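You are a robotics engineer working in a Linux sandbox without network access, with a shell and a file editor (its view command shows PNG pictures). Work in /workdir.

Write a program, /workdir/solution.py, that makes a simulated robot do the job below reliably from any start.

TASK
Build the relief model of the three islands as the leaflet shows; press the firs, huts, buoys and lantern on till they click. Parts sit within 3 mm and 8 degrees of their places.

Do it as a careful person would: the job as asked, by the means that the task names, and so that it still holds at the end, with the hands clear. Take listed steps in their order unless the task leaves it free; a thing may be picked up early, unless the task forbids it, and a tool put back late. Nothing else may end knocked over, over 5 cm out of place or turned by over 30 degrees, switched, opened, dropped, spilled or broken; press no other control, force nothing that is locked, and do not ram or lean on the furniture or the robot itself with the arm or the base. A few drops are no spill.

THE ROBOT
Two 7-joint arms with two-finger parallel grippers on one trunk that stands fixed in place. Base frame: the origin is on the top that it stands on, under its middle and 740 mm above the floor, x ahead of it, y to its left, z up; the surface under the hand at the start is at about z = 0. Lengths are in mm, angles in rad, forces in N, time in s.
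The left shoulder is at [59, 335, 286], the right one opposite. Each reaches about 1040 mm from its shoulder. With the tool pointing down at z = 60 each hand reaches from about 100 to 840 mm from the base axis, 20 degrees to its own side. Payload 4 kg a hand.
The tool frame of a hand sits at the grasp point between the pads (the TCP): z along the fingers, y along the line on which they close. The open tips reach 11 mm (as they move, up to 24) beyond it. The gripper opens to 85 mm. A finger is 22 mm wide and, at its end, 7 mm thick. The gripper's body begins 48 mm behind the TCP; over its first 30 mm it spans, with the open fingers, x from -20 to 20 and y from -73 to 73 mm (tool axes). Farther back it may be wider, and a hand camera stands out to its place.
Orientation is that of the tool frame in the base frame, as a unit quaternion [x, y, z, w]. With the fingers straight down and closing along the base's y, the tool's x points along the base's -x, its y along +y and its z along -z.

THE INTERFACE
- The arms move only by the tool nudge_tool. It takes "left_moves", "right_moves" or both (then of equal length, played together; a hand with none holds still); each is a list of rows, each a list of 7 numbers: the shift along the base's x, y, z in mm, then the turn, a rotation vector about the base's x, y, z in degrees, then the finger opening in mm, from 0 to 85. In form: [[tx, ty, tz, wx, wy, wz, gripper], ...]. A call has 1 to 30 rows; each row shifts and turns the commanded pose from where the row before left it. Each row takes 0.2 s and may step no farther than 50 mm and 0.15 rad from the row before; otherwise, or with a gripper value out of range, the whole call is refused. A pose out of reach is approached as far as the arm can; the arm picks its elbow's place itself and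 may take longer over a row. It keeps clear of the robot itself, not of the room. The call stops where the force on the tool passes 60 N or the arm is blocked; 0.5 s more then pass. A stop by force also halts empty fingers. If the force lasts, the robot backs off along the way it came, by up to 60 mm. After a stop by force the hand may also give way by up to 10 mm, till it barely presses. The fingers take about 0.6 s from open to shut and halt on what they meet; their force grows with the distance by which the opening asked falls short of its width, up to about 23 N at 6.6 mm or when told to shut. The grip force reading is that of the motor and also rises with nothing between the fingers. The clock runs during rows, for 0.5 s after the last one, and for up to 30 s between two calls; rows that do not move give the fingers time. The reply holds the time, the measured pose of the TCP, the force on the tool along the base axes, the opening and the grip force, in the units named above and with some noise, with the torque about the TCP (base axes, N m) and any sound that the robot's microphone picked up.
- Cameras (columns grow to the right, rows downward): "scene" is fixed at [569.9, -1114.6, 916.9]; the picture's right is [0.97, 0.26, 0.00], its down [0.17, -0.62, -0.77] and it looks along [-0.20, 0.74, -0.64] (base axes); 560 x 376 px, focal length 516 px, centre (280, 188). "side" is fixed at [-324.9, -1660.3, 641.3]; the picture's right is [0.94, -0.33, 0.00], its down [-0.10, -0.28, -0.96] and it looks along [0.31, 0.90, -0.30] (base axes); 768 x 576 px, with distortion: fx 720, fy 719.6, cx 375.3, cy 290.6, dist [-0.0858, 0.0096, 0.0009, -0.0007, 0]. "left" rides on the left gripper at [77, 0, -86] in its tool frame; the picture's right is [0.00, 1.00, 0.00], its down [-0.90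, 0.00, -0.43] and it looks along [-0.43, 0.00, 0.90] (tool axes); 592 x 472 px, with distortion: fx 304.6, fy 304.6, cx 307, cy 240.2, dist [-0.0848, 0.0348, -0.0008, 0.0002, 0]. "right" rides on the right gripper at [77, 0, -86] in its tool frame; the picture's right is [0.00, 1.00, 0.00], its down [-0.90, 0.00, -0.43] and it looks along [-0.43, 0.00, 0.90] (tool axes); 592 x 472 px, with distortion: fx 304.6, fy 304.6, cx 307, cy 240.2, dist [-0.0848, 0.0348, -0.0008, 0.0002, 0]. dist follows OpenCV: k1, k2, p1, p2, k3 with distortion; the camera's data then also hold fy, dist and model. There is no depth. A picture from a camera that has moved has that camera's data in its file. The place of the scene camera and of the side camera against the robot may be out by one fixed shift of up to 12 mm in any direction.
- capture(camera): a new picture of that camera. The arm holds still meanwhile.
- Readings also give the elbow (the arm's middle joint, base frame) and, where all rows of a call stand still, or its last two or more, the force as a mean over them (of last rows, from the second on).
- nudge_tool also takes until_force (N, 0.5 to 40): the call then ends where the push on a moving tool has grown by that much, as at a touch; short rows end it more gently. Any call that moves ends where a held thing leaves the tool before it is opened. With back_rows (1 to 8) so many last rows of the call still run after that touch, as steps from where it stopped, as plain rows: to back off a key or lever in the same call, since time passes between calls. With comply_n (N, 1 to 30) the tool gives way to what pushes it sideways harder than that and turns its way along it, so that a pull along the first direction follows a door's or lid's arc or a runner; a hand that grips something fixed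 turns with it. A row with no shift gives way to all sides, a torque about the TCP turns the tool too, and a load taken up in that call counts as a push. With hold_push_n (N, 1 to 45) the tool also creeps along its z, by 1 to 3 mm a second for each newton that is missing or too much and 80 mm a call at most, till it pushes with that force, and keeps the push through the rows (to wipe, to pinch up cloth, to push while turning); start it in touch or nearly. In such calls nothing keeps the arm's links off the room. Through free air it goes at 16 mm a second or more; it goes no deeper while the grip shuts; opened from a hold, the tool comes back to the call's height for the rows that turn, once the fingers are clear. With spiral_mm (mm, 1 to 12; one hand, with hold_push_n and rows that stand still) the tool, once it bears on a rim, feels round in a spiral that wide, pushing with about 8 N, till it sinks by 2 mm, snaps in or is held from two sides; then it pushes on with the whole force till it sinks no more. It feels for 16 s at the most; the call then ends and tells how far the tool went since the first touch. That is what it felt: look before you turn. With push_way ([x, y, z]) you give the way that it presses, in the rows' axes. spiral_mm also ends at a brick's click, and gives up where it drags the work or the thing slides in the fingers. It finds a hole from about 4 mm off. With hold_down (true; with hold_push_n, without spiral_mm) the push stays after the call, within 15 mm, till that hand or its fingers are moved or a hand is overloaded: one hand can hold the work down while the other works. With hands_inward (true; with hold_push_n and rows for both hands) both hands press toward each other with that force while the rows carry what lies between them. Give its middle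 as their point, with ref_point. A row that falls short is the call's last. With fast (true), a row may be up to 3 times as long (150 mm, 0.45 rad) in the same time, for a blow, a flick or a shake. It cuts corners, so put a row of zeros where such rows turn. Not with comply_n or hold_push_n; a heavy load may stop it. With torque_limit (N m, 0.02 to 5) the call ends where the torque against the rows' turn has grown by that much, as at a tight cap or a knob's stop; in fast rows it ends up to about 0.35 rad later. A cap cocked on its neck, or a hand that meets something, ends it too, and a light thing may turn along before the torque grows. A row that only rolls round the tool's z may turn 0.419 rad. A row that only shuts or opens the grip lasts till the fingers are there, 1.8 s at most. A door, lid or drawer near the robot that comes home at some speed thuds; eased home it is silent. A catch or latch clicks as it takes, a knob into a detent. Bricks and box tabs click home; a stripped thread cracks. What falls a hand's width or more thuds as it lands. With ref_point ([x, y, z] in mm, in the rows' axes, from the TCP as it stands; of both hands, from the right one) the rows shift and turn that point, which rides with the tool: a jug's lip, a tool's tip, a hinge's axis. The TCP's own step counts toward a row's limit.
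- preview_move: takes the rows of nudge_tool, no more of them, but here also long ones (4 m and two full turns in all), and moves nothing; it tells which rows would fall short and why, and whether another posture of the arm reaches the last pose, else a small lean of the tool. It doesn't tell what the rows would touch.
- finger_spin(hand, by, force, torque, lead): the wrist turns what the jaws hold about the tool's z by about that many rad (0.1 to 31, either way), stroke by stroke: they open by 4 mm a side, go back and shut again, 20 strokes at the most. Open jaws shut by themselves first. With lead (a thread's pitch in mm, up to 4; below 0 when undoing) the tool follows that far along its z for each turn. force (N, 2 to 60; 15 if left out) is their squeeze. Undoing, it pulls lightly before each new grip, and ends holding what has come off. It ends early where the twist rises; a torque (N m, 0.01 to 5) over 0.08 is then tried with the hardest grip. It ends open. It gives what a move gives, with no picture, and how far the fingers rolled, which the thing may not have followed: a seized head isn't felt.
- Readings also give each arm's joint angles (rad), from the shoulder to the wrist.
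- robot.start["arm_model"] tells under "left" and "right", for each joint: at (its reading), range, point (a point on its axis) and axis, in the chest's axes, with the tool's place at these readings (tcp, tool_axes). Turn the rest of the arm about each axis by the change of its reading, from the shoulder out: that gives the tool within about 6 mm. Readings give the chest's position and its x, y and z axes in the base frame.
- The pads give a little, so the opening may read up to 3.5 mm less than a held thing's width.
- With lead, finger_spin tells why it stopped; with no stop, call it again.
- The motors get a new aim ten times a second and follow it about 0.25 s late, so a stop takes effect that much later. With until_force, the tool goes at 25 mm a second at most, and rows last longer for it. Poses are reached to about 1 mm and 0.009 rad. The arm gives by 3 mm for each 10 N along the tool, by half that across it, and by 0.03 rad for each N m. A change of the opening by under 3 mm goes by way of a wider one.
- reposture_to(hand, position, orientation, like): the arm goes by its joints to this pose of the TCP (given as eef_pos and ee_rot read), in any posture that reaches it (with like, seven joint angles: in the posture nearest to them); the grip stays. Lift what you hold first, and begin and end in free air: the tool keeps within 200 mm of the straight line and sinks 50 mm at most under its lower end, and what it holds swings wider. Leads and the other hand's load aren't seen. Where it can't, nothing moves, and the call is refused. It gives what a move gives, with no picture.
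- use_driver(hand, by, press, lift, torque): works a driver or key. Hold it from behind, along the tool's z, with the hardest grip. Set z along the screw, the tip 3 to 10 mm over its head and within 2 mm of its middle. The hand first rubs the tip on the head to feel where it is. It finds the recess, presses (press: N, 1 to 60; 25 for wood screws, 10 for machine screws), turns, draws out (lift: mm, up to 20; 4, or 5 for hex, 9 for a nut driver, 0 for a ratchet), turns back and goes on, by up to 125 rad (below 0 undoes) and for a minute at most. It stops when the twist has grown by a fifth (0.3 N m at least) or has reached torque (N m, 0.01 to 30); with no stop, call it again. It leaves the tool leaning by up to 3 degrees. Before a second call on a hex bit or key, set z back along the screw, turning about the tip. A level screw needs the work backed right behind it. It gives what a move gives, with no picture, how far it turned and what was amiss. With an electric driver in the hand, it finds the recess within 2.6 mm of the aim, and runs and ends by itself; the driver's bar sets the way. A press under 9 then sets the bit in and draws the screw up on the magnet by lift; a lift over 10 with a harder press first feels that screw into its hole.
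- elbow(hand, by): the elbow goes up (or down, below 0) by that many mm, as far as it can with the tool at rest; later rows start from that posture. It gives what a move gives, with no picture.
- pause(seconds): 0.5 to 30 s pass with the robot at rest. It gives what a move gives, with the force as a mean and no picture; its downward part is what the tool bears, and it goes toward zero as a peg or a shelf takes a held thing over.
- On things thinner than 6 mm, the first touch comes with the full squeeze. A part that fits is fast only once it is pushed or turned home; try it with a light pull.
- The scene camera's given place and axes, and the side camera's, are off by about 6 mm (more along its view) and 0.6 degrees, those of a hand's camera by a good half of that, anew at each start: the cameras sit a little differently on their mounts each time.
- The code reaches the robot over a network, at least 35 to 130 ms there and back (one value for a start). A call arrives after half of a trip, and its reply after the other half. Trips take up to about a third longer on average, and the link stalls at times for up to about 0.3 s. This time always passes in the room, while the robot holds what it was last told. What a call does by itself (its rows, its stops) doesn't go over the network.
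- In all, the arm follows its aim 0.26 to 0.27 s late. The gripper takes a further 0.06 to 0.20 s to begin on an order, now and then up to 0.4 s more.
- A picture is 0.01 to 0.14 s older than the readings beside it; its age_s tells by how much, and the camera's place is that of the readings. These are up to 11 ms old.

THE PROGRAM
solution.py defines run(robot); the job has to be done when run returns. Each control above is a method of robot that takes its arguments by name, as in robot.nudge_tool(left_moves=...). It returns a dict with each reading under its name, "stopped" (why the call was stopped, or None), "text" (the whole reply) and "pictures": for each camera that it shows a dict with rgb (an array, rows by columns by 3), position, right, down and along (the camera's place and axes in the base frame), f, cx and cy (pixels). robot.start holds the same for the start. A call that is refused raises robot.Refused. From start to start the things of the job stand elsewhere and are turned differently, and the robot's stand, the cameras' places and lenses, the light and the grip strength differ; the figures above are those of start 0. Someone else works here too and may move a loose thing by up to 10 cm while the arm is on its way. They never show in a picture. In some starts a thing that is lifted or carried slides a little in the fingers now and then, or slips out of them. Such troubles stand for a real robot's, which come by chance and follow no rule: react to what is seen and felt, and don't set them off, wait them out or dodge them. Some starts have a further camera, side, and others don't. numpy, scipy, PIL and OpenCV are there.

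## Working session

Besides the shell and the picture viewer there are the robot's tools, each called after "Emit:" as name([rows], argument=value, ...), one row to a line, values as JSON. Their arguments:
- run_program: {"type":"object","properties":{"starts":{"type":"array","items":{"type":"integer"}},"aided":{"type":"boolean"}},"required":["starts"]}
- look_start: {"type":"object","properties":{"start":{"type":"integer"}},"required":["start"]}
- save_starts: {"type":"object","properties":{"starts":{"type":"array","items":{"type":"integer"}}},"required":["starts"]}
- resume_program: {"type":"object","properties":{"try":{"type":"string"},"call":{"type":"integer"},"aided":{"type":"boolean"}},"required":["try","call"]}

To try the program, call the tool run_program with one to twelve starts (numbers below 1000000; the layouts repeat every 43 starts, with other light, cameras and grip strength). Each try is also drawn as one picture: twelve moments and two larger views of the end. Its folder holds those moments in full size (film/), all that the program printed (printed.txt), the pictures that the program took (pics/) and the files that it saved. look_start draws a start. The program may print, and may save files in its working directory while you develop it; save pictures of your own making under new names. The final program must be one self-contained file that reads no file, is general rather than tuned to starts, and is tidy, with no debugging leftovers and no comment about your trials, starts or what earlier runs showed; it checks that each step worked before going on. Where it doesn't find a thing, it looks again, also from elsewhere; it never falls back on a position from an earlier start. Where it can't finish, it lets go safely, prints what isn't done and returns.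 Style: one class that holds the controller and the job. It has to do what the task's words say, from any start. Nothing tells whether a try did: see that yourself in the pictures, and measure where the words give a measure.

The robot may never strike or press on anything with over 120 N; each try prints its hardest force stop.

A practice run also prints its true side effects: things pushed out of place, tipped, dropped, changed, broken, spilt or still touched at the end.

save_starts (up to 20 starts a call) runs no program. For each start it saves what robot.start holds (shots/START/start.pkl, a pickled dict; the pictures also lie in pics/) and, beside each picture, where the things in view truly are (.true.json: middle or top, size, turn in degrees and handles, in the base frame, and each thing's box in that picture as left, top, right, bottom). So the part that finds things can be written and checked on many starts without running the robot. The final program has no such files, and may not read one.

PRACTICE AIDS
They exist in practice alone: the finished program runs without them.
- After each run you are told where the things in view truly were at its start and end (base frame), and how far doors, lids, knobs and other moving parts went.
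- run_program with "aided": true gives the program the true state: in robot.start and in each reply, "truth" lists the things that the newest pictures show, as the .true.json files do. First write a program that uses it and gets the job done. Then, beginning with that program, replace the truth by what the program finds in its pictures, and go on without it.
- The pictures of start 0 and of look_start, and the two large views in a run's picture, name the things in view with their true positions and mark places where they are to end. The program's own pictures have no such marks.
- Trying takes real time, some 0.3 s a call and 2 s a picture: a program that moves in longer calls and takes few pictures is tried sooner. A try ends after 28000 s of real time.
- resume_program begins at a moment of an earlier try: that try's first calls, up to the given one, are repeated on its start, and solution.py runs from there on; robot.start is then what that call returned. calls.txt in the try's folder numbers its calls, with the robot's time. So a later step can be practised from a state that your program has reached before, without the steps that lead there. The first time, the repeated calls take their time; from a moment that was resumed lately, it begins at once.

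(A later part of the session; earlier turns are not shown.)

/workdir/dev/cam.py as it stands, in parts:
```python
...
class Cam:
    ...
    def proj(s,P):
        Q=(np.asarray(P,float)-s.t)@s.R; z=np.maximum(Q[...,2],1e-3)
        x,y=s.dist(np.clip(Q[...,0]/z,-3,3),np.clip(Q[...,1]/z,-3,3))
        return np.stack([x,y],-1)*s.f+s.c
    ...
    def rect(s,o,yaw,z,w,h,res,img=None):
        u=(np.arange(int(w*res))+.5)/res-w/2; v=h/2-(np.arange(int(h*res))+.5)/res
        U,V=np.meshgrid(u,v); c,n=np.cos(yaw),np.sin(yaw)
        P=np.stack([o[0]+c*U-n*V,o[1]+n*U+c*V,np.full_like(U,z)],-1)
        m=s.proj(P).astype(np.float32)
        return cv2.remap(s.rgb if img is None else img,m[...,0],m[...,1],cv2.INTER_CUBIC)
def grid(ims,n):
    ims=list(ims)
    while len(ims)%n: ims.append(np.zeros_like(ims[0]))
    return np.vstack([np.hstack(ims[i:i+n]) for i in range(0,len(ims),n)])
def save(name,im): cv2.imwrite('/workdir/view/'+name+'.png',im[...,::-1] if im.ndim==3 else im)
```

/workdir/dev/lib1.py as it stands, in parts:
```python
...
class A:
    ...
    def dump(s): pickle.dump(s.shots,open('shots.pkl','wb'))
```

View /workdir/runs/007_start0/film.png

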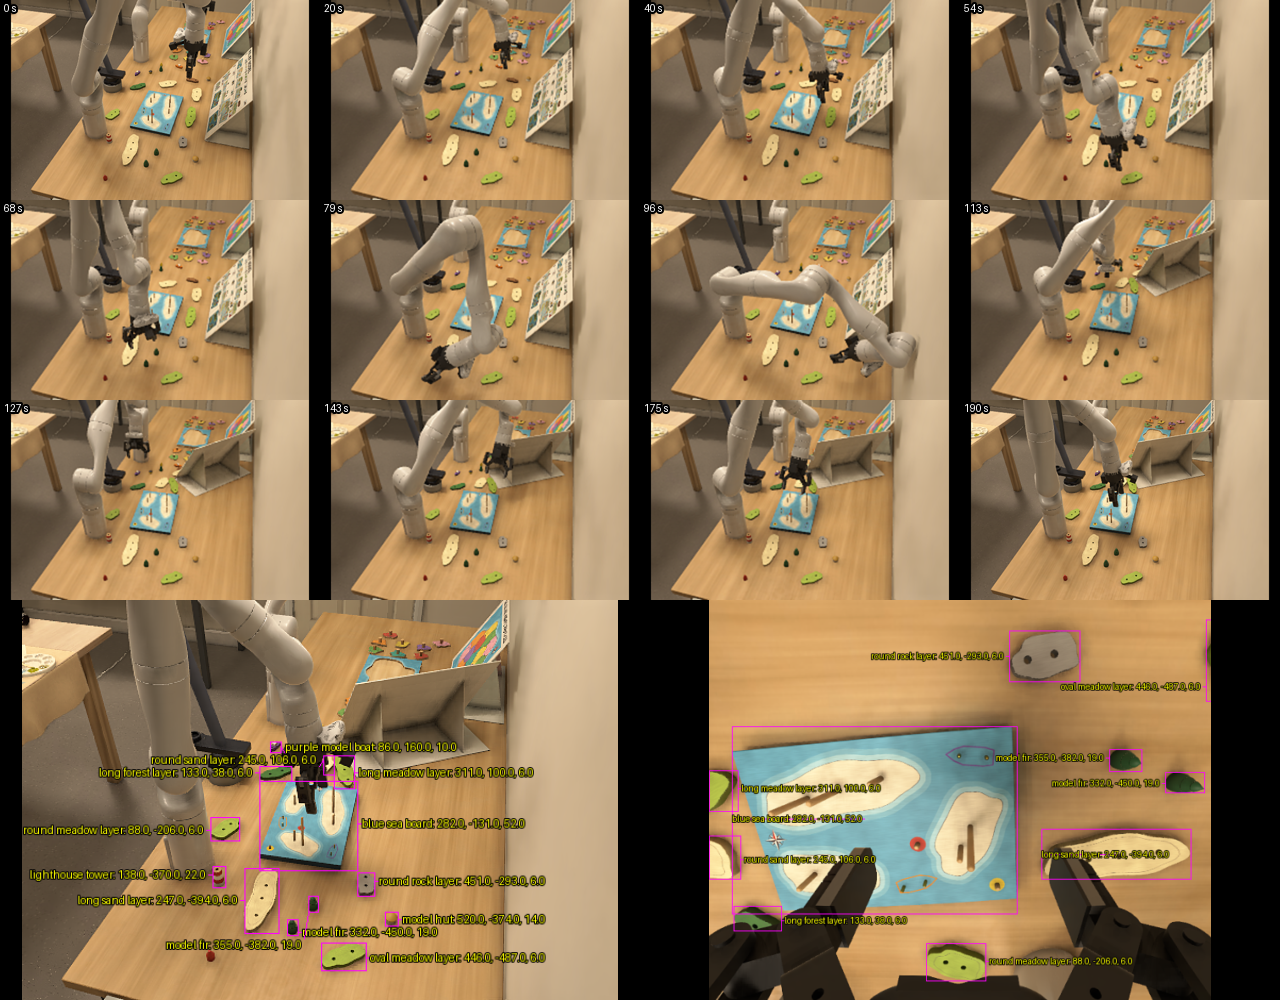

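```bash
cd /workdir/dev; cat > m1.py <<'EOF'
from cam import *
from scipy.optimize import least_squares
S=[s for s in pickle.load(open('../runs/007_start0/shots.pkl','rb')) if s['tag']=='board']
S0=pickle.load(open('../runs/005_start0/shots.pkl','rb'))
corr=np.array([ 2.261,-0.117,-2.281,2.064,7.014,0.072])
res=3.;W,H=300,210;Z=19
def feat(im):
    f=im.astype(np.float32); s=f.sum(2)+20
    return (f[...,2]-f[...,0])/s
def b2w(uv,o,yaw):
    x=(uv[...,0]+.5)/res-W/2;y=H/2-(uv[...,1]+.5)/res;c,n=np.cos(yaw),np.sin(yaw)
    return np.stack([o[0]+c*x-n*y,o[1]+n*x+c*y,Z+0*x],-1)
pics=[p for p,_,_ in S0]+[s['pic'] for s in S]
poses=[((295,-132),np.radians(-91))]*15+[((282,-131),np.radians(-86))]*len(S)
cams=[Cam(p,corr) for p in pics]
ims=[c.rect(o,y,Z,W,H,res) for c,(o,y) in zip(cams,poses)]
F=[feat(i) for i in ims]
M=[cv2.erode((i.astype(int).sum(2)>200).astype(np.uint8),np.ones((13,13))) for i in ims]
ref=np.median(F[:15],0).astype(np.float32)
for it in range(2):
    Hs=[];al=[]
    for f,m in zip(F,M):
        A=np.eye(3,dtype=np.float32)
        _,A=cv2.findTransformECC(cv2.GaussianBlur(ref,(0,0),4),cv2.GaussianBlur(f,(0,0),4),A[:2].copy(),cv2.MOTION_EUCLIDEAN,(3,40,1e-6),m,1)
        g=cv2.warpAffine(ref,A,f.shape[::-1]); m2=m*(1-cv2.dilate(cv2.morphologyEx((np.abs(g-f)>.08).astype(np.uint8),cv2.MORPH_OPEN,np.ones((6,6))),np.ones((9,9))))
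        cc,A=cv2.findTransformECC(ref,f,np.vstack([A,[0,0,1]]).astype(np.float32),cv2.MOTION_HOMOGRAPHY,(3,60,1e-7),m2,3)
        Hs.append(A); wp=lambda f,fl=cv2.INTER_LINEAR:cv2.warpPerspective(f,A,f.shape[1::-1],flags=fl|cv2.WARP_INVERSE_MAP)
        g=wp(f); g[wp(m2,0)==0]=np.nan
        al.append(g)
    ref=np.nan_to_num(np.nanmedian(al,0),nan=-.25).astype(np.float32)
G=np.array([[x,y] for x in np.linspace(60,840,7) for y in np.linspace(60,570,5)],float)
obs=[];ok=[]
for c,A,(o,y),m in zip(cams,Hs,poses,M):
    g=cv2.perspectiveTransform(G[None],A.astype(float))[0]; obs.append(c.proj(b2w(g,o,y))); ok.append(m[g[:,1].astype(int),g[:,0].astype(int)]>0)
L=np.c_[(G[:,0]+.5)/res-W/2,H/2-(G[:,1]+.5)/res]
def w(b,z,sc):
    c,n=np.cos(b[2]),np.sin(b[2]); l=L*sc; return np.c_[b[0]+c*l[:,0]-n*l[:,1],b[1]+n*l[:,0]+c*l[:,1],np.full(len(L),z)]
def fun(x,n):
    return np.concatenate([(Cam(p,x[9:9+n]).proj(w(x[:3] if i<15 else x[3:6],x[6],x[7:9]))-o)[k].ravel() for i,(p,o,k) in enumerate(zip(pics,obs,ok))])
for n in (9,6):
    r=least_squares(fun,np.r_[295,-132,np.radians(-91),282,-131,np.radians(-86),19,1,1,np.zeros(n)],loss='soft_l1',f_scale=.3,args=(n,),x_scale='jac')
    print(r.x,r.x[7:9]*1000,np.degrees(r.x[[2,5]]),np.sqrt((r.fun**2).mean()))
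x=r.x; out=[];ort=[]
for i,(p,o,k) in enumerate(zip(pics,obs,ok)):
    P=w(x[:3] if i<15 else x[3:6],x[6],x[7:9])
    rr=least_squares(lambda d:np.r_[(Cam(p,x[9:]+d).proj(P)-o)[k].ravel(),d[:3]/.3,d[3:]/2],np.zeros(6))
    c=Cam(p,x[9:]+rr.x); b=x[:3] if i<15 else x[3:6]
    Rb=Rot.from_euler('z',b[2]).as_matrix(); c.t=Rb.T@(c.t-[b[0],b[1],x[6]]); c.R=Rb.T@c.R; out.append(c)
    print(i,rr.x.round(2),np.sqrt((rr.fun**2).mean()).round(2)) if i%4==0 else 0
pickle.dump(out,open('boardcams.pkl','wb'))
ims=np.array([c.rect((0,0),0,0,W,H,5) for c in out[15:]+out[:15:2]],np.float32)
ims[ims.sum(3)<150]=np.nan
o=np.nan_to_num(np.nanmedian(ims,0)).astype(np.uint8); np.save('ortho.npy',o); save('a',o)
EOF
python3 m1.py 2>&1 | grep -v Warn
```

```text
  ref=np.nan_to_num(np.nanmedian(al,0),nan=-.25).astype(np.float32)
[ 294.968 -131.993   -1.589  281.877 -130.891   -1.493   18.769    1.       0.999    2.344   -0.734   -2.778    1.151    4.507    0.471    1.902
   -0.707   -0.268] [1000.452  999.483] [-91.024 -85.517] 0.21426470135920983
[ 294.977 -132.005   -1.588  281.872 -130.934   -1.492   18.823    1.001    0.999    2.568   -0.6     -2.387    0.677    6.02     0.333] [1000.628  999.466] [-91.012 -85.513] 0.2248963294813919
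0 [ 0.01  0.04  0.01 -0.52  0.08  0.27] 0.06
4 [-0.07 -0.    0.08 -0.13 -0.53 -0.1 ] 0.12
8 [-0.02 -0.01  0.   -0.02 -0.2  -0.2 ] 0.04
12 [-0.01 -0.01  0.12  0.76 -0.02 -0.03] 0.14
16 [-0.   -0.01 -0.19 -0.45  0.49 -0.59] 0.18
20 [-0.06 -0.02 -0.03 -0.66  0.02 -0.54] 0.14
24 [ 0.09  0.01 -0.23 -0.8  -0.11 -0.16] 0.21
28 [ 0.1   0.   -0.08  0.24  0.1   0.86] 0.29
```

View /workdir/view/a.png

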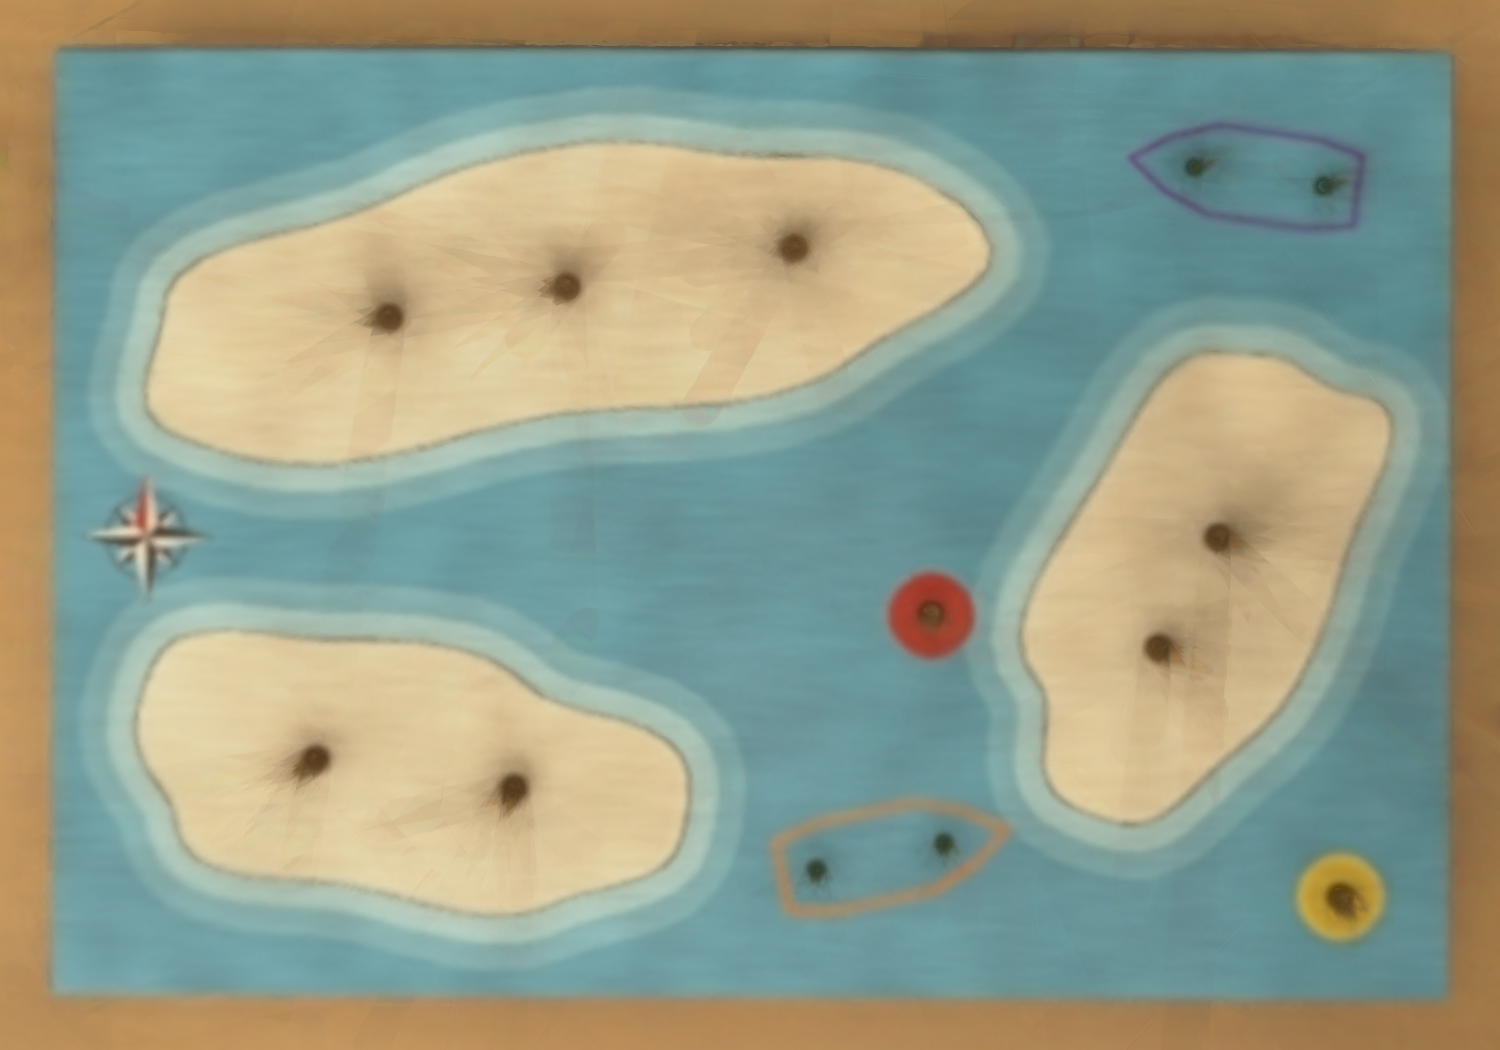

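```bash
cd /workdir/dev; cat >> cam.py <<'EOF'
def samp(img,uv,inter=cv2.INTER_CUBIC):
    uv=np.asarray(uv,np.float32); sh=uv.shape[:-1]; m=uv.reshape(sh[0],-1,2)
    return cv2.remap(img,m[...,0],m[...,1],inter).reshape(*sh,-1)
def vert(c,xy,w,z0,z1,res):
    d=np.array(xy)-c.t[:2]; d/=np.linalg.norm(d); r=np.array([d[1],-d[0]])
    u=(np.arange(int(w*res))+.5)/res-w/2; z=z1-(np.arange(int((z1-z0)*res))+.5)/res
    U,Z=np.meshgrid(u,z); return samp(c.rgb,c.proj(np.stack([xy[0]+U*r[0],xy[1]+U*r[1],Z],-1)))
EOF
cat > m2.py <<'EOF'
from cam import *
from scipy.optimize import least_squares
C=pickle.load(open('boardcams.pkl','rb'))
# rectangle edges from lum/colour gradient on each picture
E=[]
for n,L,h in (((1,0),190,140),((-1,0),190,140),((0,1),280,95),((0,-1),280,95)):
    n=np.array(n,float);t=np.array([-n[1],n[0]]);s=np.linspace(-L/2+6,L/2-6,30)
    for c in C:
        o=np.linspace(-3,3,61); P=n*h+s[:,None,None]*t+o[None,:,None]*n; uv=c.proj(np.dstack([P,0*P[...,0]]))
        v=samp(c.rgb.astype(np.float32),uv); f=v[...,2]; g=-(f[:,4:]-f[:,:-4]); k=g.argmax(1)
        for i in range(30):
            if g[i,k[i]]>8 and 0<k[i]<56 and v[i,0,2]>v[i,0,0]+25: E.append([*P[i,k[i]+2],*n,np.dot(c.t[:2],n)>h])
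E=np.array(E)
def fun(x):
    c,s=np.cos(x[2]),np.sin(x[2]); p=(E[:,:2]-x[:2])@np.array([[c,-s],[s,c]]); return (p*E[:,2:4]).sum(1)-np.where(E[:,2]!=0,x[3],x[4])
r=least_squares(fun,[0,0,0,140,95],loss='cauchy',f_scale=.2); print(r.x,np.degrees(r.x[2]),np.median(np.abs(r.fun)),[np.median(r.fun[E[:,4]==k]) for k in (0,1)])
Rb=Rot.from_euler('z',r.x[2]).as_matrix()
for c in C: c.t=Rb.T@(c.t-[r.x[0],r.x[1],0]); c.R=Rb.T@c.R
pickle.dump(C,open('boardcams2.pkl','wb'))
px=np.array([(389,317),(566,287),(793,247),(1218,538),(1158,648),(315,759),(513,788),(931,614),(1340,897),(1194,166),(1323,185),(816,870),(944,844)])
P=(np.c_[px[:,0]/5-150,105-px[:,1]/5,0*px[:,0]]-[r.x[0],r.x[1],0])@Rb; print(P[:,:2].round(1).tolist())
Hh=[52,52,30,85,30,30,30,10,10,10,10,10,10]
rows=[]
for ci in (15,16,17,23,25):
    rows.append(np.hstack([np.vstack([vert(C[ci],p[:2],14,h-14,h+5,10)]) for p,h in zip(P,Hh)]))
im=np.vstack(rows); im[50::190,::8]=255; im[:,70::140][::6]=255
save('a',im)
EOF
python3 m2.py
```

```text
[  0.357   0.072  -0.003 139.596  94.672] -0.1890905627724757 0.25757141723399 [np.float64(-0.047393321059779225), np.float64(0.35240525375903076)]
[[-72.7, 41.3], [-37.3, 47.4], [8.1, 55.6], [93.3, -2.4], [81.3, -24.4], [-87.2, -47.2], [-47.6, -52.8], [35.9, -17.8], [117.9, -74.1], [88.2, 72.0], [114.0, 68.3], [13.1, -69.0], [38.7, -63.7]]
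```

View /workdir/view/a.png

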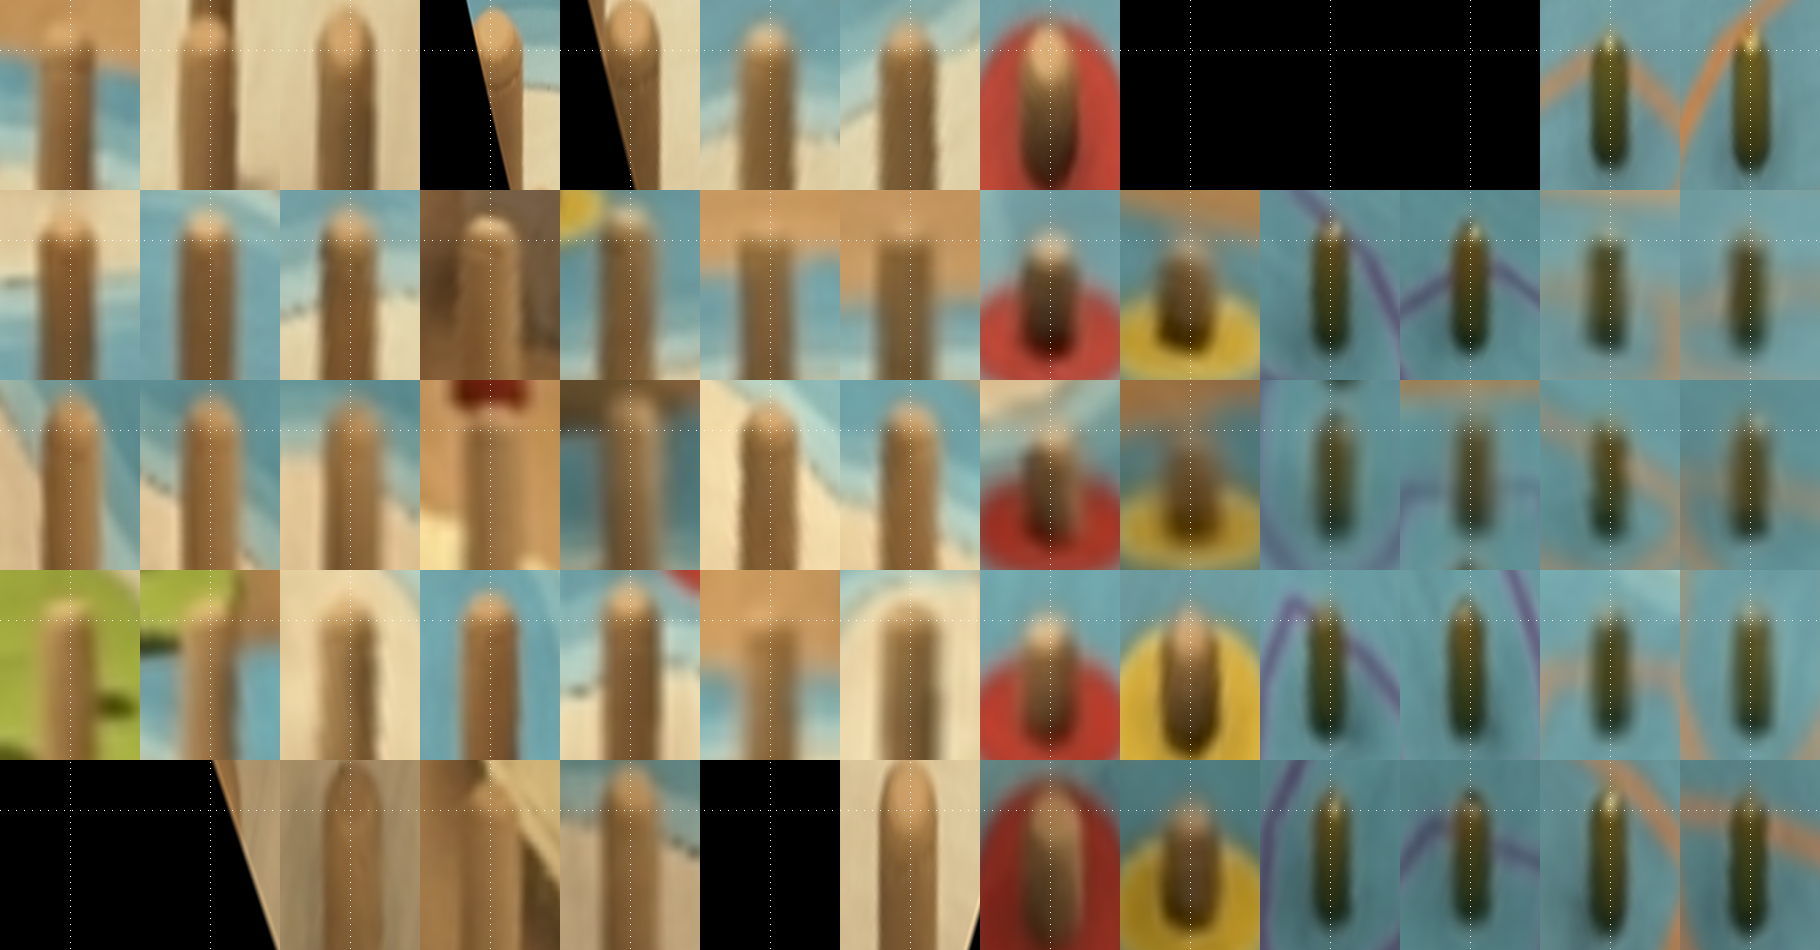

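```bash
cd /workdir/dev; cat > m3.py <<'EOF'
from cam import *
from scipy.optimize import least_squares
C=pickle.load(open('boardcams2.pkl','rb'))
P=np.array([[-72.7, 41.3], [-37.3, 47.4], [8.1, 55.6], [93.3, -2.4], [81.3, -24.4], [-87.2, -47.2], [-47.6, -52.8], [35.9, -17.8], [117.9, -74.1], [88.2, 72.0], [114.0, 68.3], [13.1, -69.0], [38.7, -63.7]])
Hh=[52,52,30,85,30,30,30,8,8,10,10,10,10]; out=[]
for p,h,rad in zip(P,Hh,[3]*9+[2]*4):
    A=[];b=[];ws=[]
    for c in C:
        if np.linalg.norm(p-c.t[:2])<.3*c.t[2]: continue
        im=vert(c,p,12,1,h-2,10).astype(np.float32)
        if im.sum(2).min()<15: continue
        pr=((im/255)**2.2).mean(0); g=np.linalg.norm(pr[4:]-pr[:-4],axis=1); u=(np.arange(len(g))+2.5)/10-6
        e=[]
        for s in(-1,1):
            w=np.where(np.abs(u-s*rad)<1.2,g,0); w=np.maximum(w-.5*w.max(),0); e.append((w*u).sum()/w.sum())
        d=p-c.t[:2]; d/=np.linalg.norm(d); A.append([d[1],-d[0]]); b.append(np.mean(e)); ws.append(e[1]-e[0])
    A=np.array(A);b=np.array(b)
    r=least_squares(lambda x:A@x-b,[0,0],loss='cauchy',f_scale=.15); out.append(p+r.x)
    print((p+r.x).round(2),len(b),np.median(np.abs(r.fun)).round(2),np.median(ws).round(2))
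out=np.array(out); np.save('pegs.npy',out)
for a,b in((0,1),(1,2),(0,2),(4,3),(5,6),(10,9),(11,12)): d=out[b]-out[a]; print(a,b,np.linalg.norm(d).round(2),np.degrees(np.arctan2(d[1],d[0])).round(2))
S=pickle.load(open('../runs/007_start0/shots.pkl','rb'))
corr=np.array([2.568,-0.6,-2.387,0.677,6.02,0.333])
T=dict(lonsan=(247,-394,-85),lonmea=(457,-125,-87),lonfor=(133,38,-138),lonhil=(412,180,-4),rousan=(286,107,-150),roumea=(88,-206,-112),rouroc=(451,-293,-77),ovasan=(456,53,-84),ovamea=(446,-487,-140))
ims=[Cam(s['pic'],corr).rect(T[s['tag']][:2],np.radians(T[s['tag']][2]),11.7,190,76,3.2) for s in S if s['tag'] in T]
save('a',grid(ims,3))
EOF
python3 m3.py
```

```text
[-72.5   41.12] 22 0.04 6.03
[-37.03  47.34] 19 0.04 6.02
[ 8.3  55.27] 22 0.06 6.04
[93.13 -2.23] 20 0.08 5.98
[ 81.37 -24.35] 20 0.07 6.03
[-86.97 -47.21] 22 0.05 6.0
[-47.32 -52.82] 19 0.06 6.04
[ 35.96 -17.67] 23 0.05 5.92
[117.95 -74.02] 26 0.07 6.16
[88.16 71.64] 26 0.06 4.18
[113.9   68.02] 25 0.03 4.22
[ 13.2  -68.89] 21 0.05 4.21
[ 38.61 -63.53] 21 0.07 4.11
0 1 36.01 9.95
1 2 46.02 9.93
0 2 82.03 9.94
4 3 25.05 62.0
5 6 40.04 -8.04
10 9 26.0 171.98
11 12 25.96 11.91
```

View /workdir/view/a.png

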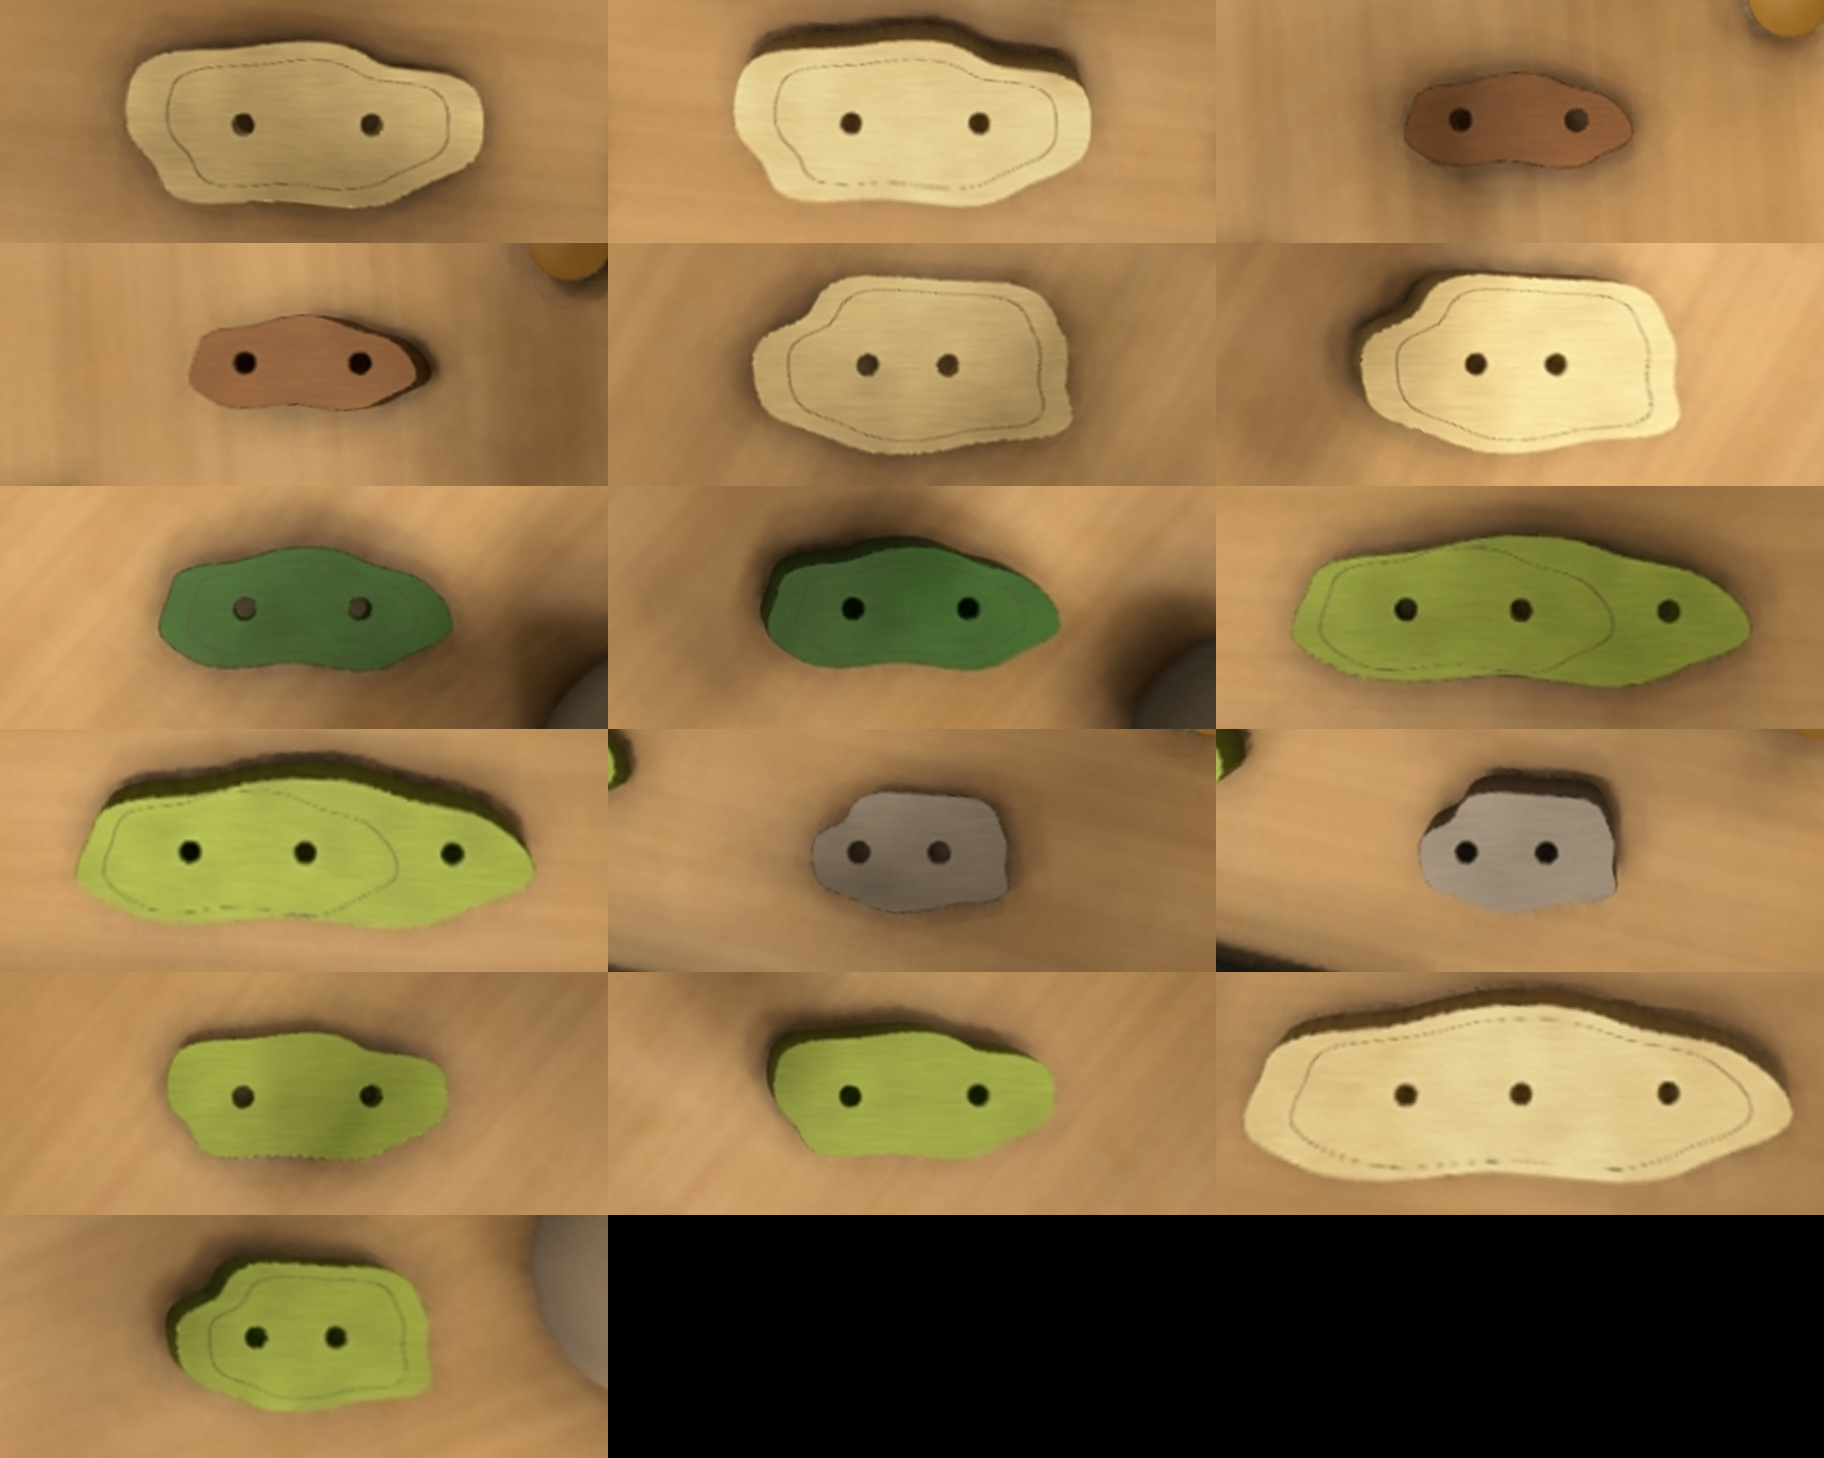

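```bash
cd /workdir/dev; cat > m4.py <<'EOF'
from cam import *
from scipy.optimize import least_squares
from scipy import ndimage as ni
S=pickle.load(open('../runs/007_start0/shots.pkl','rb'))
corr=np.array([2.568,-0.6,-2.387,0.677,6.02,0.333])
T=dict(lonsan=(247,-394,-85),lonmea=(457,-125,-87),lonfor=(133,38,-138),lonhil=(412,180,-4),rousan=(286,107,-150),roumea=(88,-206,-112),rouroc=(451,-293,-77),ovasan=(456,53,-84),ovamea=(446,-487,-140))
HO=dict(lonsan=[-18,18,64],lonmea=[-18,18,64],lonfor=[-18,18],lonhil=[-18,18],rousan=[-12.5,12.5],roumea=[-12.5,12.5],rouroc=[-12.5,12.5],ovasan=[-20,20],ovamea=[-20,20])
res=8;W,H=220,90;Z=11.5
def resample(P,n):
    P=np.vstack([P,P[:1]]); s=np.r_[0,np.cumsum(np.linalg.norm(np.diff(P,axis=0),axis=1))]; t=np.linspace(0,s[-1],n,endpoint=False)
    return np.c_[np.interp(t,s,P[:,0]),np.interp(t,s,P[:,1])]
topx=lambda P:np.c_[(P[:,0]+W/2)*res-.5,(H/2-P[:,1])*res-.5]
tomm=lambda u:np.c_[(u[:,0]+.5)/res-W/2,H/2-(u[:,1]+.5)/res]
def refine(ims,P,rng):
    t=np.roll(P,-3,0)-np.roll(P,3,0); t/=np.linalg.norm(t,axis=1)[:,None]; n=np.c_[t[:,1],-t[:,0]]
    o=np.linspace(-rng-.3,rng+.3,int((rng+.3)*20)+1); offs=[]
    for im in ims:
        v=samp(((im/255.)**2.2).astype(np.float32),topx((P[:,None]+o[None,:,None]*n[:,None]).reshape(-1,2)).reshape(len(P),-1,2))
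        v=ni.gaussian_filter1d(v,1.5,axis=0,mode='wrap')
        g=np.linalg.norm(v[:,6:]-v[:,:-6],axis=2); g=np.maximum(g-.7*g.max(1,keepdims=True),0); offs.append((g*o[3:-3]).sum(1)/g.sum(1))
    return P+n*ni.gaussian_filter1d(ni.median_filter(np.mean(offs,0),5,mode='wrap'),1,mode='wrap')[:,None]
def simplify(P,eps=.22):
    Q=cv2.approxPolyDP(P.astype(np.float32)[:,None],eps,True)[:,0].astype(float)
    def d(x):
        A=x.reshape(-1,2);B=np.roll(A,-1,0);e=B-A;t=np.clip(((P[:,None]-A)*e).sum(2)/(e*e).sum(1),0,1); r=P[:,None]-A-t[...,None]*e; k=np.linalg.norm(r,axis=2).argmin(1); rr=r[np.arange(len(P)),k]
        return np.r_[(rr[:,0]*e[k,1]-rr[:,1]*e[k,0])/np.linalg.norm(e[k],axis=1),.1*(x-Q.ravel())]
    return least_squares(d,Q.ravel(),max_nfev=8).x.reshape(-1,2)
OUT={};vis=[]
for name,(x,y,yaw) in T.items():
    ims=[]
    for s in S:
        if s['tag']!=name: continue
        c=Cam(s['pic'],corr); o=np.array([x,y],float); a=np.radians(yaw)
        for it in range(2):
            im=c.rect(o,a,Z,W,H,res); L=im.astype(float).sum(2); bg=ni.median_filter(L[::4,::4],27).repeat(4,0).repeat(4,1)
            lab,n=ni.label(ni.binary_opening(L<.78*bg,iterations=6)); hs=[]
            for k in range(1,n+1):
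                yy,xx=np.nonzero(lab==k); p=tomm(np.array([[xx.mean(),yy.mean()]]))[0]
                if 25<len(xx)/res**2<70 and abs(p[1])<6 and np.ptp(xx)<10*res: hs.append((*p,len(xx)/res**2))
            hs=np.array(sorted(hs)); assert len(hs)==len(HO[name]),(name,hs)
            d=hs[-1,:2]-hs[0,:2]; da=np.arctan2(d[1],d[0]); m=hs[:,:2].mean(0)-np.mean(HO[name])*d/np.linalg.norm(d)
            o=o+Rot.from_euler('z',a).apply([*m,0])[:2]; a+=da
        print(name,o.round(2),np.degrees(a).round(2),np.diff(hs[:,0]).round(2),np.sqrt(hs[:,2]/np.pi).round(2))
        ims.append(c.rect(o,a,Z,W,H,res))
    im=ims[-1]; f=np.log(im.astype(float)+8); ch=np.dstack([f[...,0]-f[...,1],f[...,2]-f[...,1],f.mean(2)*.25])
    ref=np.median(ch[int(H/2*res)-60:int(H/2*res)+60,int(W/2*res)-50:int(W/2*res)+50].reshape(-1,3),0)
    m=ni.gaussian_filter(np.linalg.norm(ch-ref,axis=2),2)<(.09 if 'san' in name or 'hil' in name else .17)
    m=ni.binary_opening(ni.binary_fill_holes(ni.binary_closing(m,iterations=8)),iterations=12); lab,n=ni.label(m); m=lab==lab[int(H/2*res),int(W/2*res)]
    cn=max(cv2.findContours(m.astype(np.uint8),cv2.RETR_EXTERNAL,cv2.CHAIN_APPROX_NONE)[0],key=len)[:,0]
    P=resample(tomm(cn.astype(float)),300)
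    if (P[:,0]*np.roll(P[:,1],-1)-P[:,1]*np.roll(P[:,0],-1)).sum()<0: P=P[::-1]
    P=ni.gaussian_filter1d(P,2,axis=0,mode='wrap')
    for rng in (1.8,1,.8): P=resample(refine(ims,P,rng),300)
    Q=simplify(P,.42); OUT[name]=Q; print('   ',len(Q),np.ptp(P,axis=0),(P.max(0)+P.min(0))/2)
    v=ims[0].copy(); cv2.polylines(v,[np.round(topx(Q)*16).astype(np.int32)],True,(255,0,255),1,cv2.LINE_AA,4); vis.append(cv2.resize(v[60:-60,240:],None,fx=.42,fy=.42,interpolation=cv2.INTER_AREA))
# printed islands
C=pickle.load(open('boardcams2.pkl','rb')); pegs=np.load('pegs.npy')
for name,a,b in (('lonsan',0,1),('rousan',4,3),('ovasan',5,6)):
    d=pegs[b]-pegs[a]; ims=np.array([c.rect((pegs[a]+pegs[b])/2,np.arctan2(d[1],d[0]),0,W,H,res) for c in C[15:]],np.float32); ims[ims.sum(3)<150]=np.nan
    im=np.nan_to_num(np.nanmedian(ims,0)); v=im.astype(np.uint8); cv2.polylines(v,[np.round(topx(OUT[name])*16).astype(np.int32)],True,(255,0,255),1,cv2.LINE_AA,4); vis.append(cv2.resize(v[60:-60,240:],None,fx=.42,fy=.42,interpolation=cv2.INTER_AREA))
pickle.dump(OUT,open('outl.pkl','wb')); save('a',grid(vis,3))
EOF
python3 m4.py 2>&1 | grep -v -i warn
```

```text
  im=np.nan_to_num(np.nanmedian(ims,0)); v=im.astype(np.uint8); cv2.polylines(v,[np.round(topx(OUT[name])*16).astype(np.int32)],True,(255,0,255),1,cv2.LINE_AA,4); vis.append(cv2.resize(v[60:-60,240:],None,fx=.42,fy=.42,interpolation=cv2.INTER_AREA))
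lonsan [ 244.96 -376.48] -84.57 [36.01 46.12] [3.74 3.7  3.73]
    29 [171.092  55.204] [16.942  0.042]
lonmea [ 455.29 -107.5 ] -87.39 [35.99 46.24] [3.79 3.74 3.79]
lonmea [ 455.35 -107.47] -87.42 [35.98 46.1 ] [3.75 3.75 3.78]
    35 [143.713  46.453] [17.485 -0.17 ]
lonfor [132.79  38.6 ] -137.62 [36.39] [3.25 3.57]
lonfor [132.88  38.51] -137.91 [36.16] [3.78 3.78]
    28 [92.306 39.191] [ 0.729 -0.095]
lonhil [411.53 180.46] -4.26 [36.19] [3.75 3.8 ]
lonhil [411.39 180.48] -4.21 [35.99] [3.8 3.8]
    23 [71.471 30.181] [-0.093  0.015]
rousan [286.99 107.84] -150.25 [25.1] [3.64 3.62]
rousan [286.95 107.56] -150.23 [24.99] [3.62 3.63]
    35 [84.948 55.556] [8.798 0.066]
roumea [  88.51 -203.68] -112.0 [24.98] [3.68 3.66]
    23 [79.489 46.382] [2.473 0.019]
rouroc [ 449.45 -289.15] -77.36 [25.11] [3.76 3.78]
rouroc [ 449.28 -289.02] -77.33 [25.06] [3.76 3.78]
    23 [62.291 37.528] [ 3.255 -0.148]
ovasan [455.11  51.83] -84.17 [40.16] [3.7  3.64]
ovasan [455.36  51.92] -84.05 [40.1] [3.6  3.58]
    27 [111.522  51.748] [-0.873 -0.076]
ovamea [ 444.61 -486.88] -139.47 [40.16] [3.68 3.71]
ovamea [ 444.86 -486.92] -139.49 [40.03] [3.65 3.69]
    25 [87.356 39.538] [0.013 0.047]
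```

View /workdir/view/a.png

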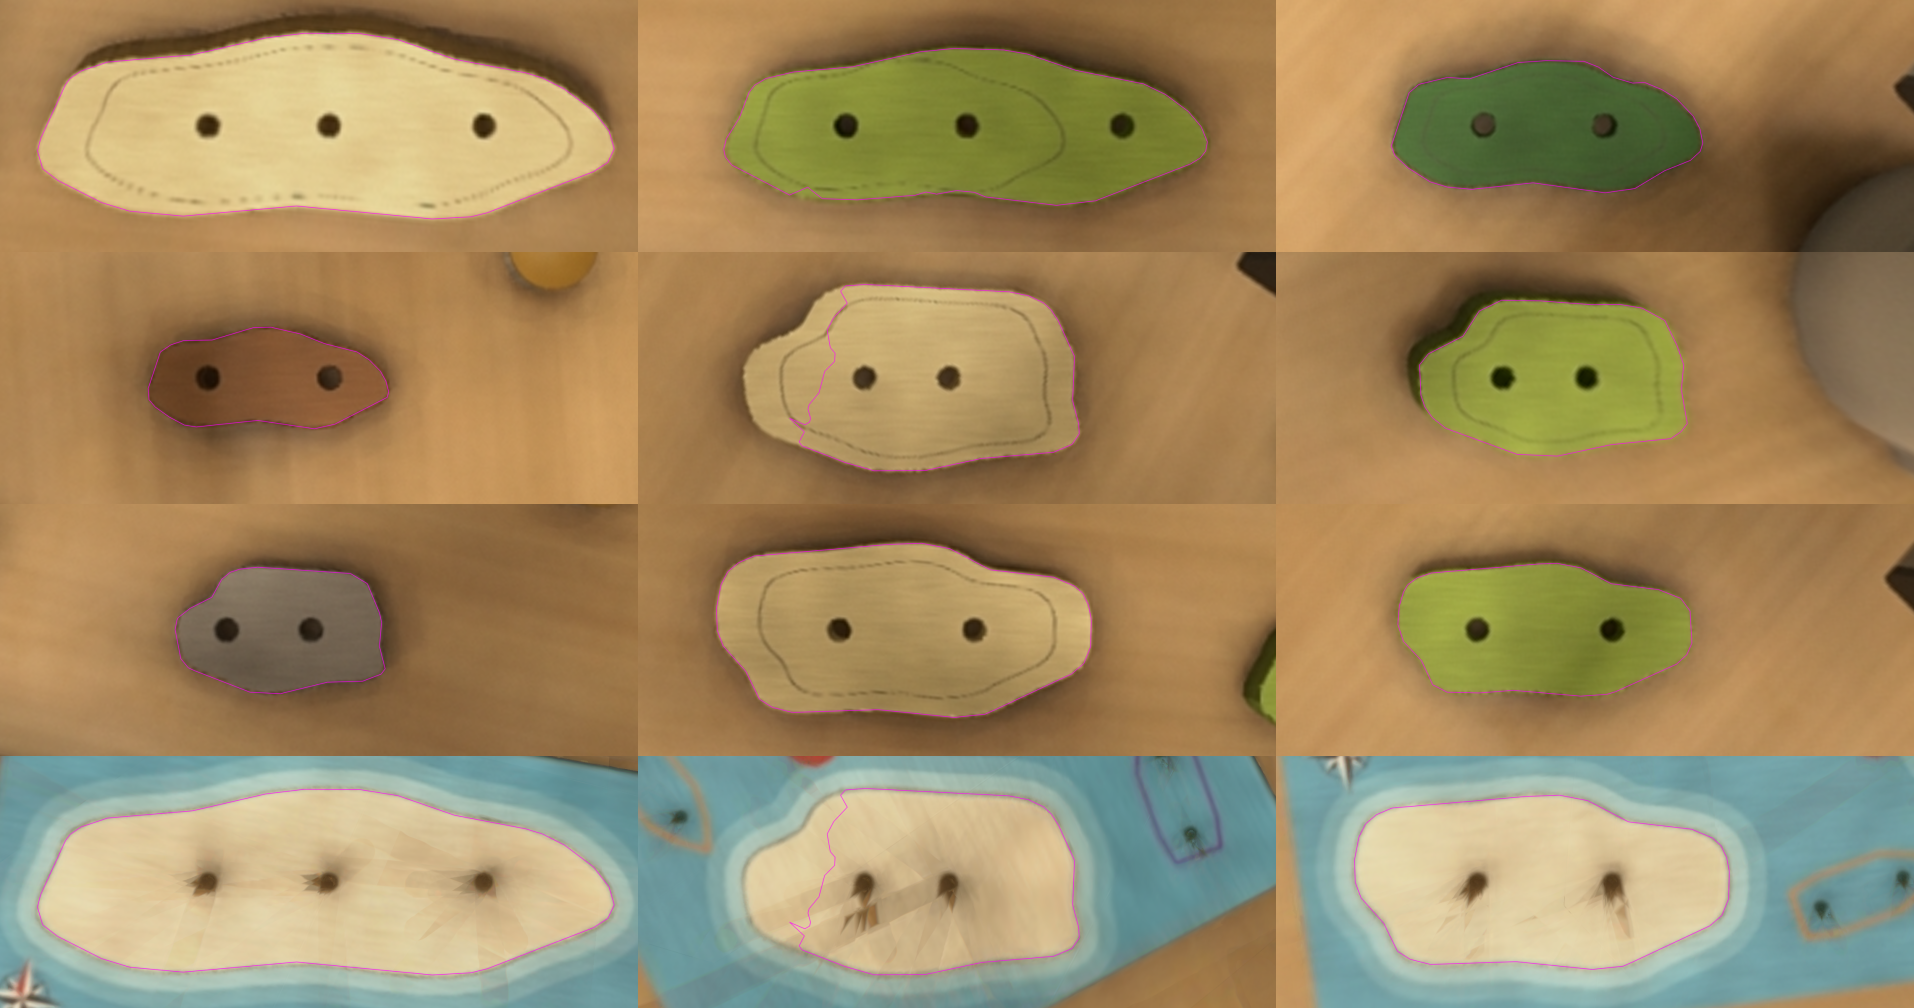

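```bash
cd /workdir/dev; sed -i 's/Z=11.5/Z=12/; s/f.mean(2)\*.25/f.mean(2)*(.1 if name=="rousan" else .25)/; s/im=ims\[-1\]; f=/im=ims[0 if name in("rousan","lonmea") else -1]; f=/; s/Q=simplify(P,.42)/Q=simplify(P,.5)/' m4.py; python3 m4.py 2>&1 | grep '^    '; cat > c1.py <<'EOF'
from cam import *
import json
OUT=pickle.load(open('outl.pkl','rb'))
import matplotlib; matplotlib.use('Agg'); import matplotlib.pyplot as plt
EOF
python3 c1.py; cat > c1.py <<'EOF'
from cam import *
import json
D={};tab=[]
for s in range(46):
    d=pickle.load(open(f'../shots/{s}/start.pkl','rb'))
    for h in('left','right'):
        c=Cam(d['pictures'][h]); lg=np.log(cv2.GaussianBlur(c.rgb,(0,0),.8).astype(np.float32)+6); F=np.dstack([lg[...,0]-lg[...,1],lg[...,2]-lg[...,1],lg.mean(2)])
        f=F[:280].reshape(-1,3); m=np.array([.28,-.45,0])
        for r in(.3,.15,.08,.05): m=np.median(f[np.linalg.norm(f[:,:2]-m[:2],axis=1)<r],0)
        tab.append(m)
        for t in json.load(open(f'../shots/{s}/pics/000_{h}.true.json'))['things']:
            if 'box' not in t: continue
            b=t['box']
            if b[0]<5 or b[2]>585 or b[1]<3 or b[3]>285: continue
            if 'layer' in t['name']:
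                p=np.array(t['centre'])+Rot.from_euler('z',t['yaw'],degrees=True).apply([[x,y,5] for x in(-8,-4,0,4,8) for y in(-8,8)]); n=t['name'].split()[1]
            elif 'fir' in t['name']: p=np.array(t['centre'])+[[0,0,-3],[0,0,0],[0,0,3]]; n='fir'
            else: continue
            D.setdefault(n,[]).append(np.median(samp(F,c.proj(p)[None])[0],0)-m)
tab=np.array(tab); print('table',tab.mean(0),tab.std(0),tab.min(0),tab.max(0))
for n,v in D.items(): v=np.array(v); print(n,len(v),np.median(v,0),v.std(0),np.percentile(v,3,0),np.percentile(v,97,0))
ims=[pickle.load(open(f'../shots/{s}/start.pkl','rb'))['pictures']['right']['rgb'][:330] for s in (7,12,15,18,19,22,31,11,28)]
save('b',grid(ims,3))
EOF
python3 c1.py
```

```text
    29 [170.639  55.067] [16.97   0.044]
    30 [143.329  46.365] [17.522 -0.178]
    27 [92.063 39.131] [ 0.704 -0.074]
    20 [71.268 30.083] [-0.099  0.019]
    22 [99.367 55.39 ] [1.448 0.079]
    20 [79.25  46.259] [2.476 0.028]
    20 [62.095 37.467] [ 3.25  -0.157]
    hs=np.array(sorted(hs)); assert len(hs)==len(HO[name]),(name,hs)
                                    ^^^^^^^^^^^^^^^^^^^^^^
       [ -18.932,   -0.378,   40.375],
       [  21.038,   -0.437,   40.094]]))
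table [ 0.282 -0.471  4.958] [0.028 0.027 0.084] [ 0.202 -0.548  4.699] [ 0.368 -0.368  5.149]
meadow 143 [-0.326 -0.473 -0.138] [0.004 0.039 0.089] [-0.332 -0.535 -0.336] [-0.316 -0.381 -0.002]
hilltop 30 [ 0.123 -0.044 -0.308] [0.023 0.039 0.09 ] [ 0.088 -0.085 -0.487] [ 0.159  0.031 -0.189]
sand 93 [-0.161  0.101  0.371] [0.04  0.019 0.049] [-0.263  0.064  0.245] [-0.12   0.141  0.435]
rock 29 [-0.149  0.293 -0.041] [0.008 0.009 0.083] [-0.16   0.278 -0.245] [-0.136  0.305  0.027]
fir 88 [-0.605 -0.122 -0.915] [0.127 0.05  0.182] [-0.668 -0.187 -1.104] [-0.177 -0.032 -0.544]
forest 41 [-0.627 -0.232 -0.472] [0.045 0.056 0.098] [-0.673 -0.316 -0.62 ] [-0.556 -0.136 -0.307]Traceback (most recent call last):
  File "/workdir/dev/c1.py", line 4, in <module>
    import matplotlib; matplotlib.use('Agg'); import matplotlib.pyplot as plt
    ^^^^^^^^^^^^^^^^^
ModuleNotFoundError: No module named 'matplotlib'
```

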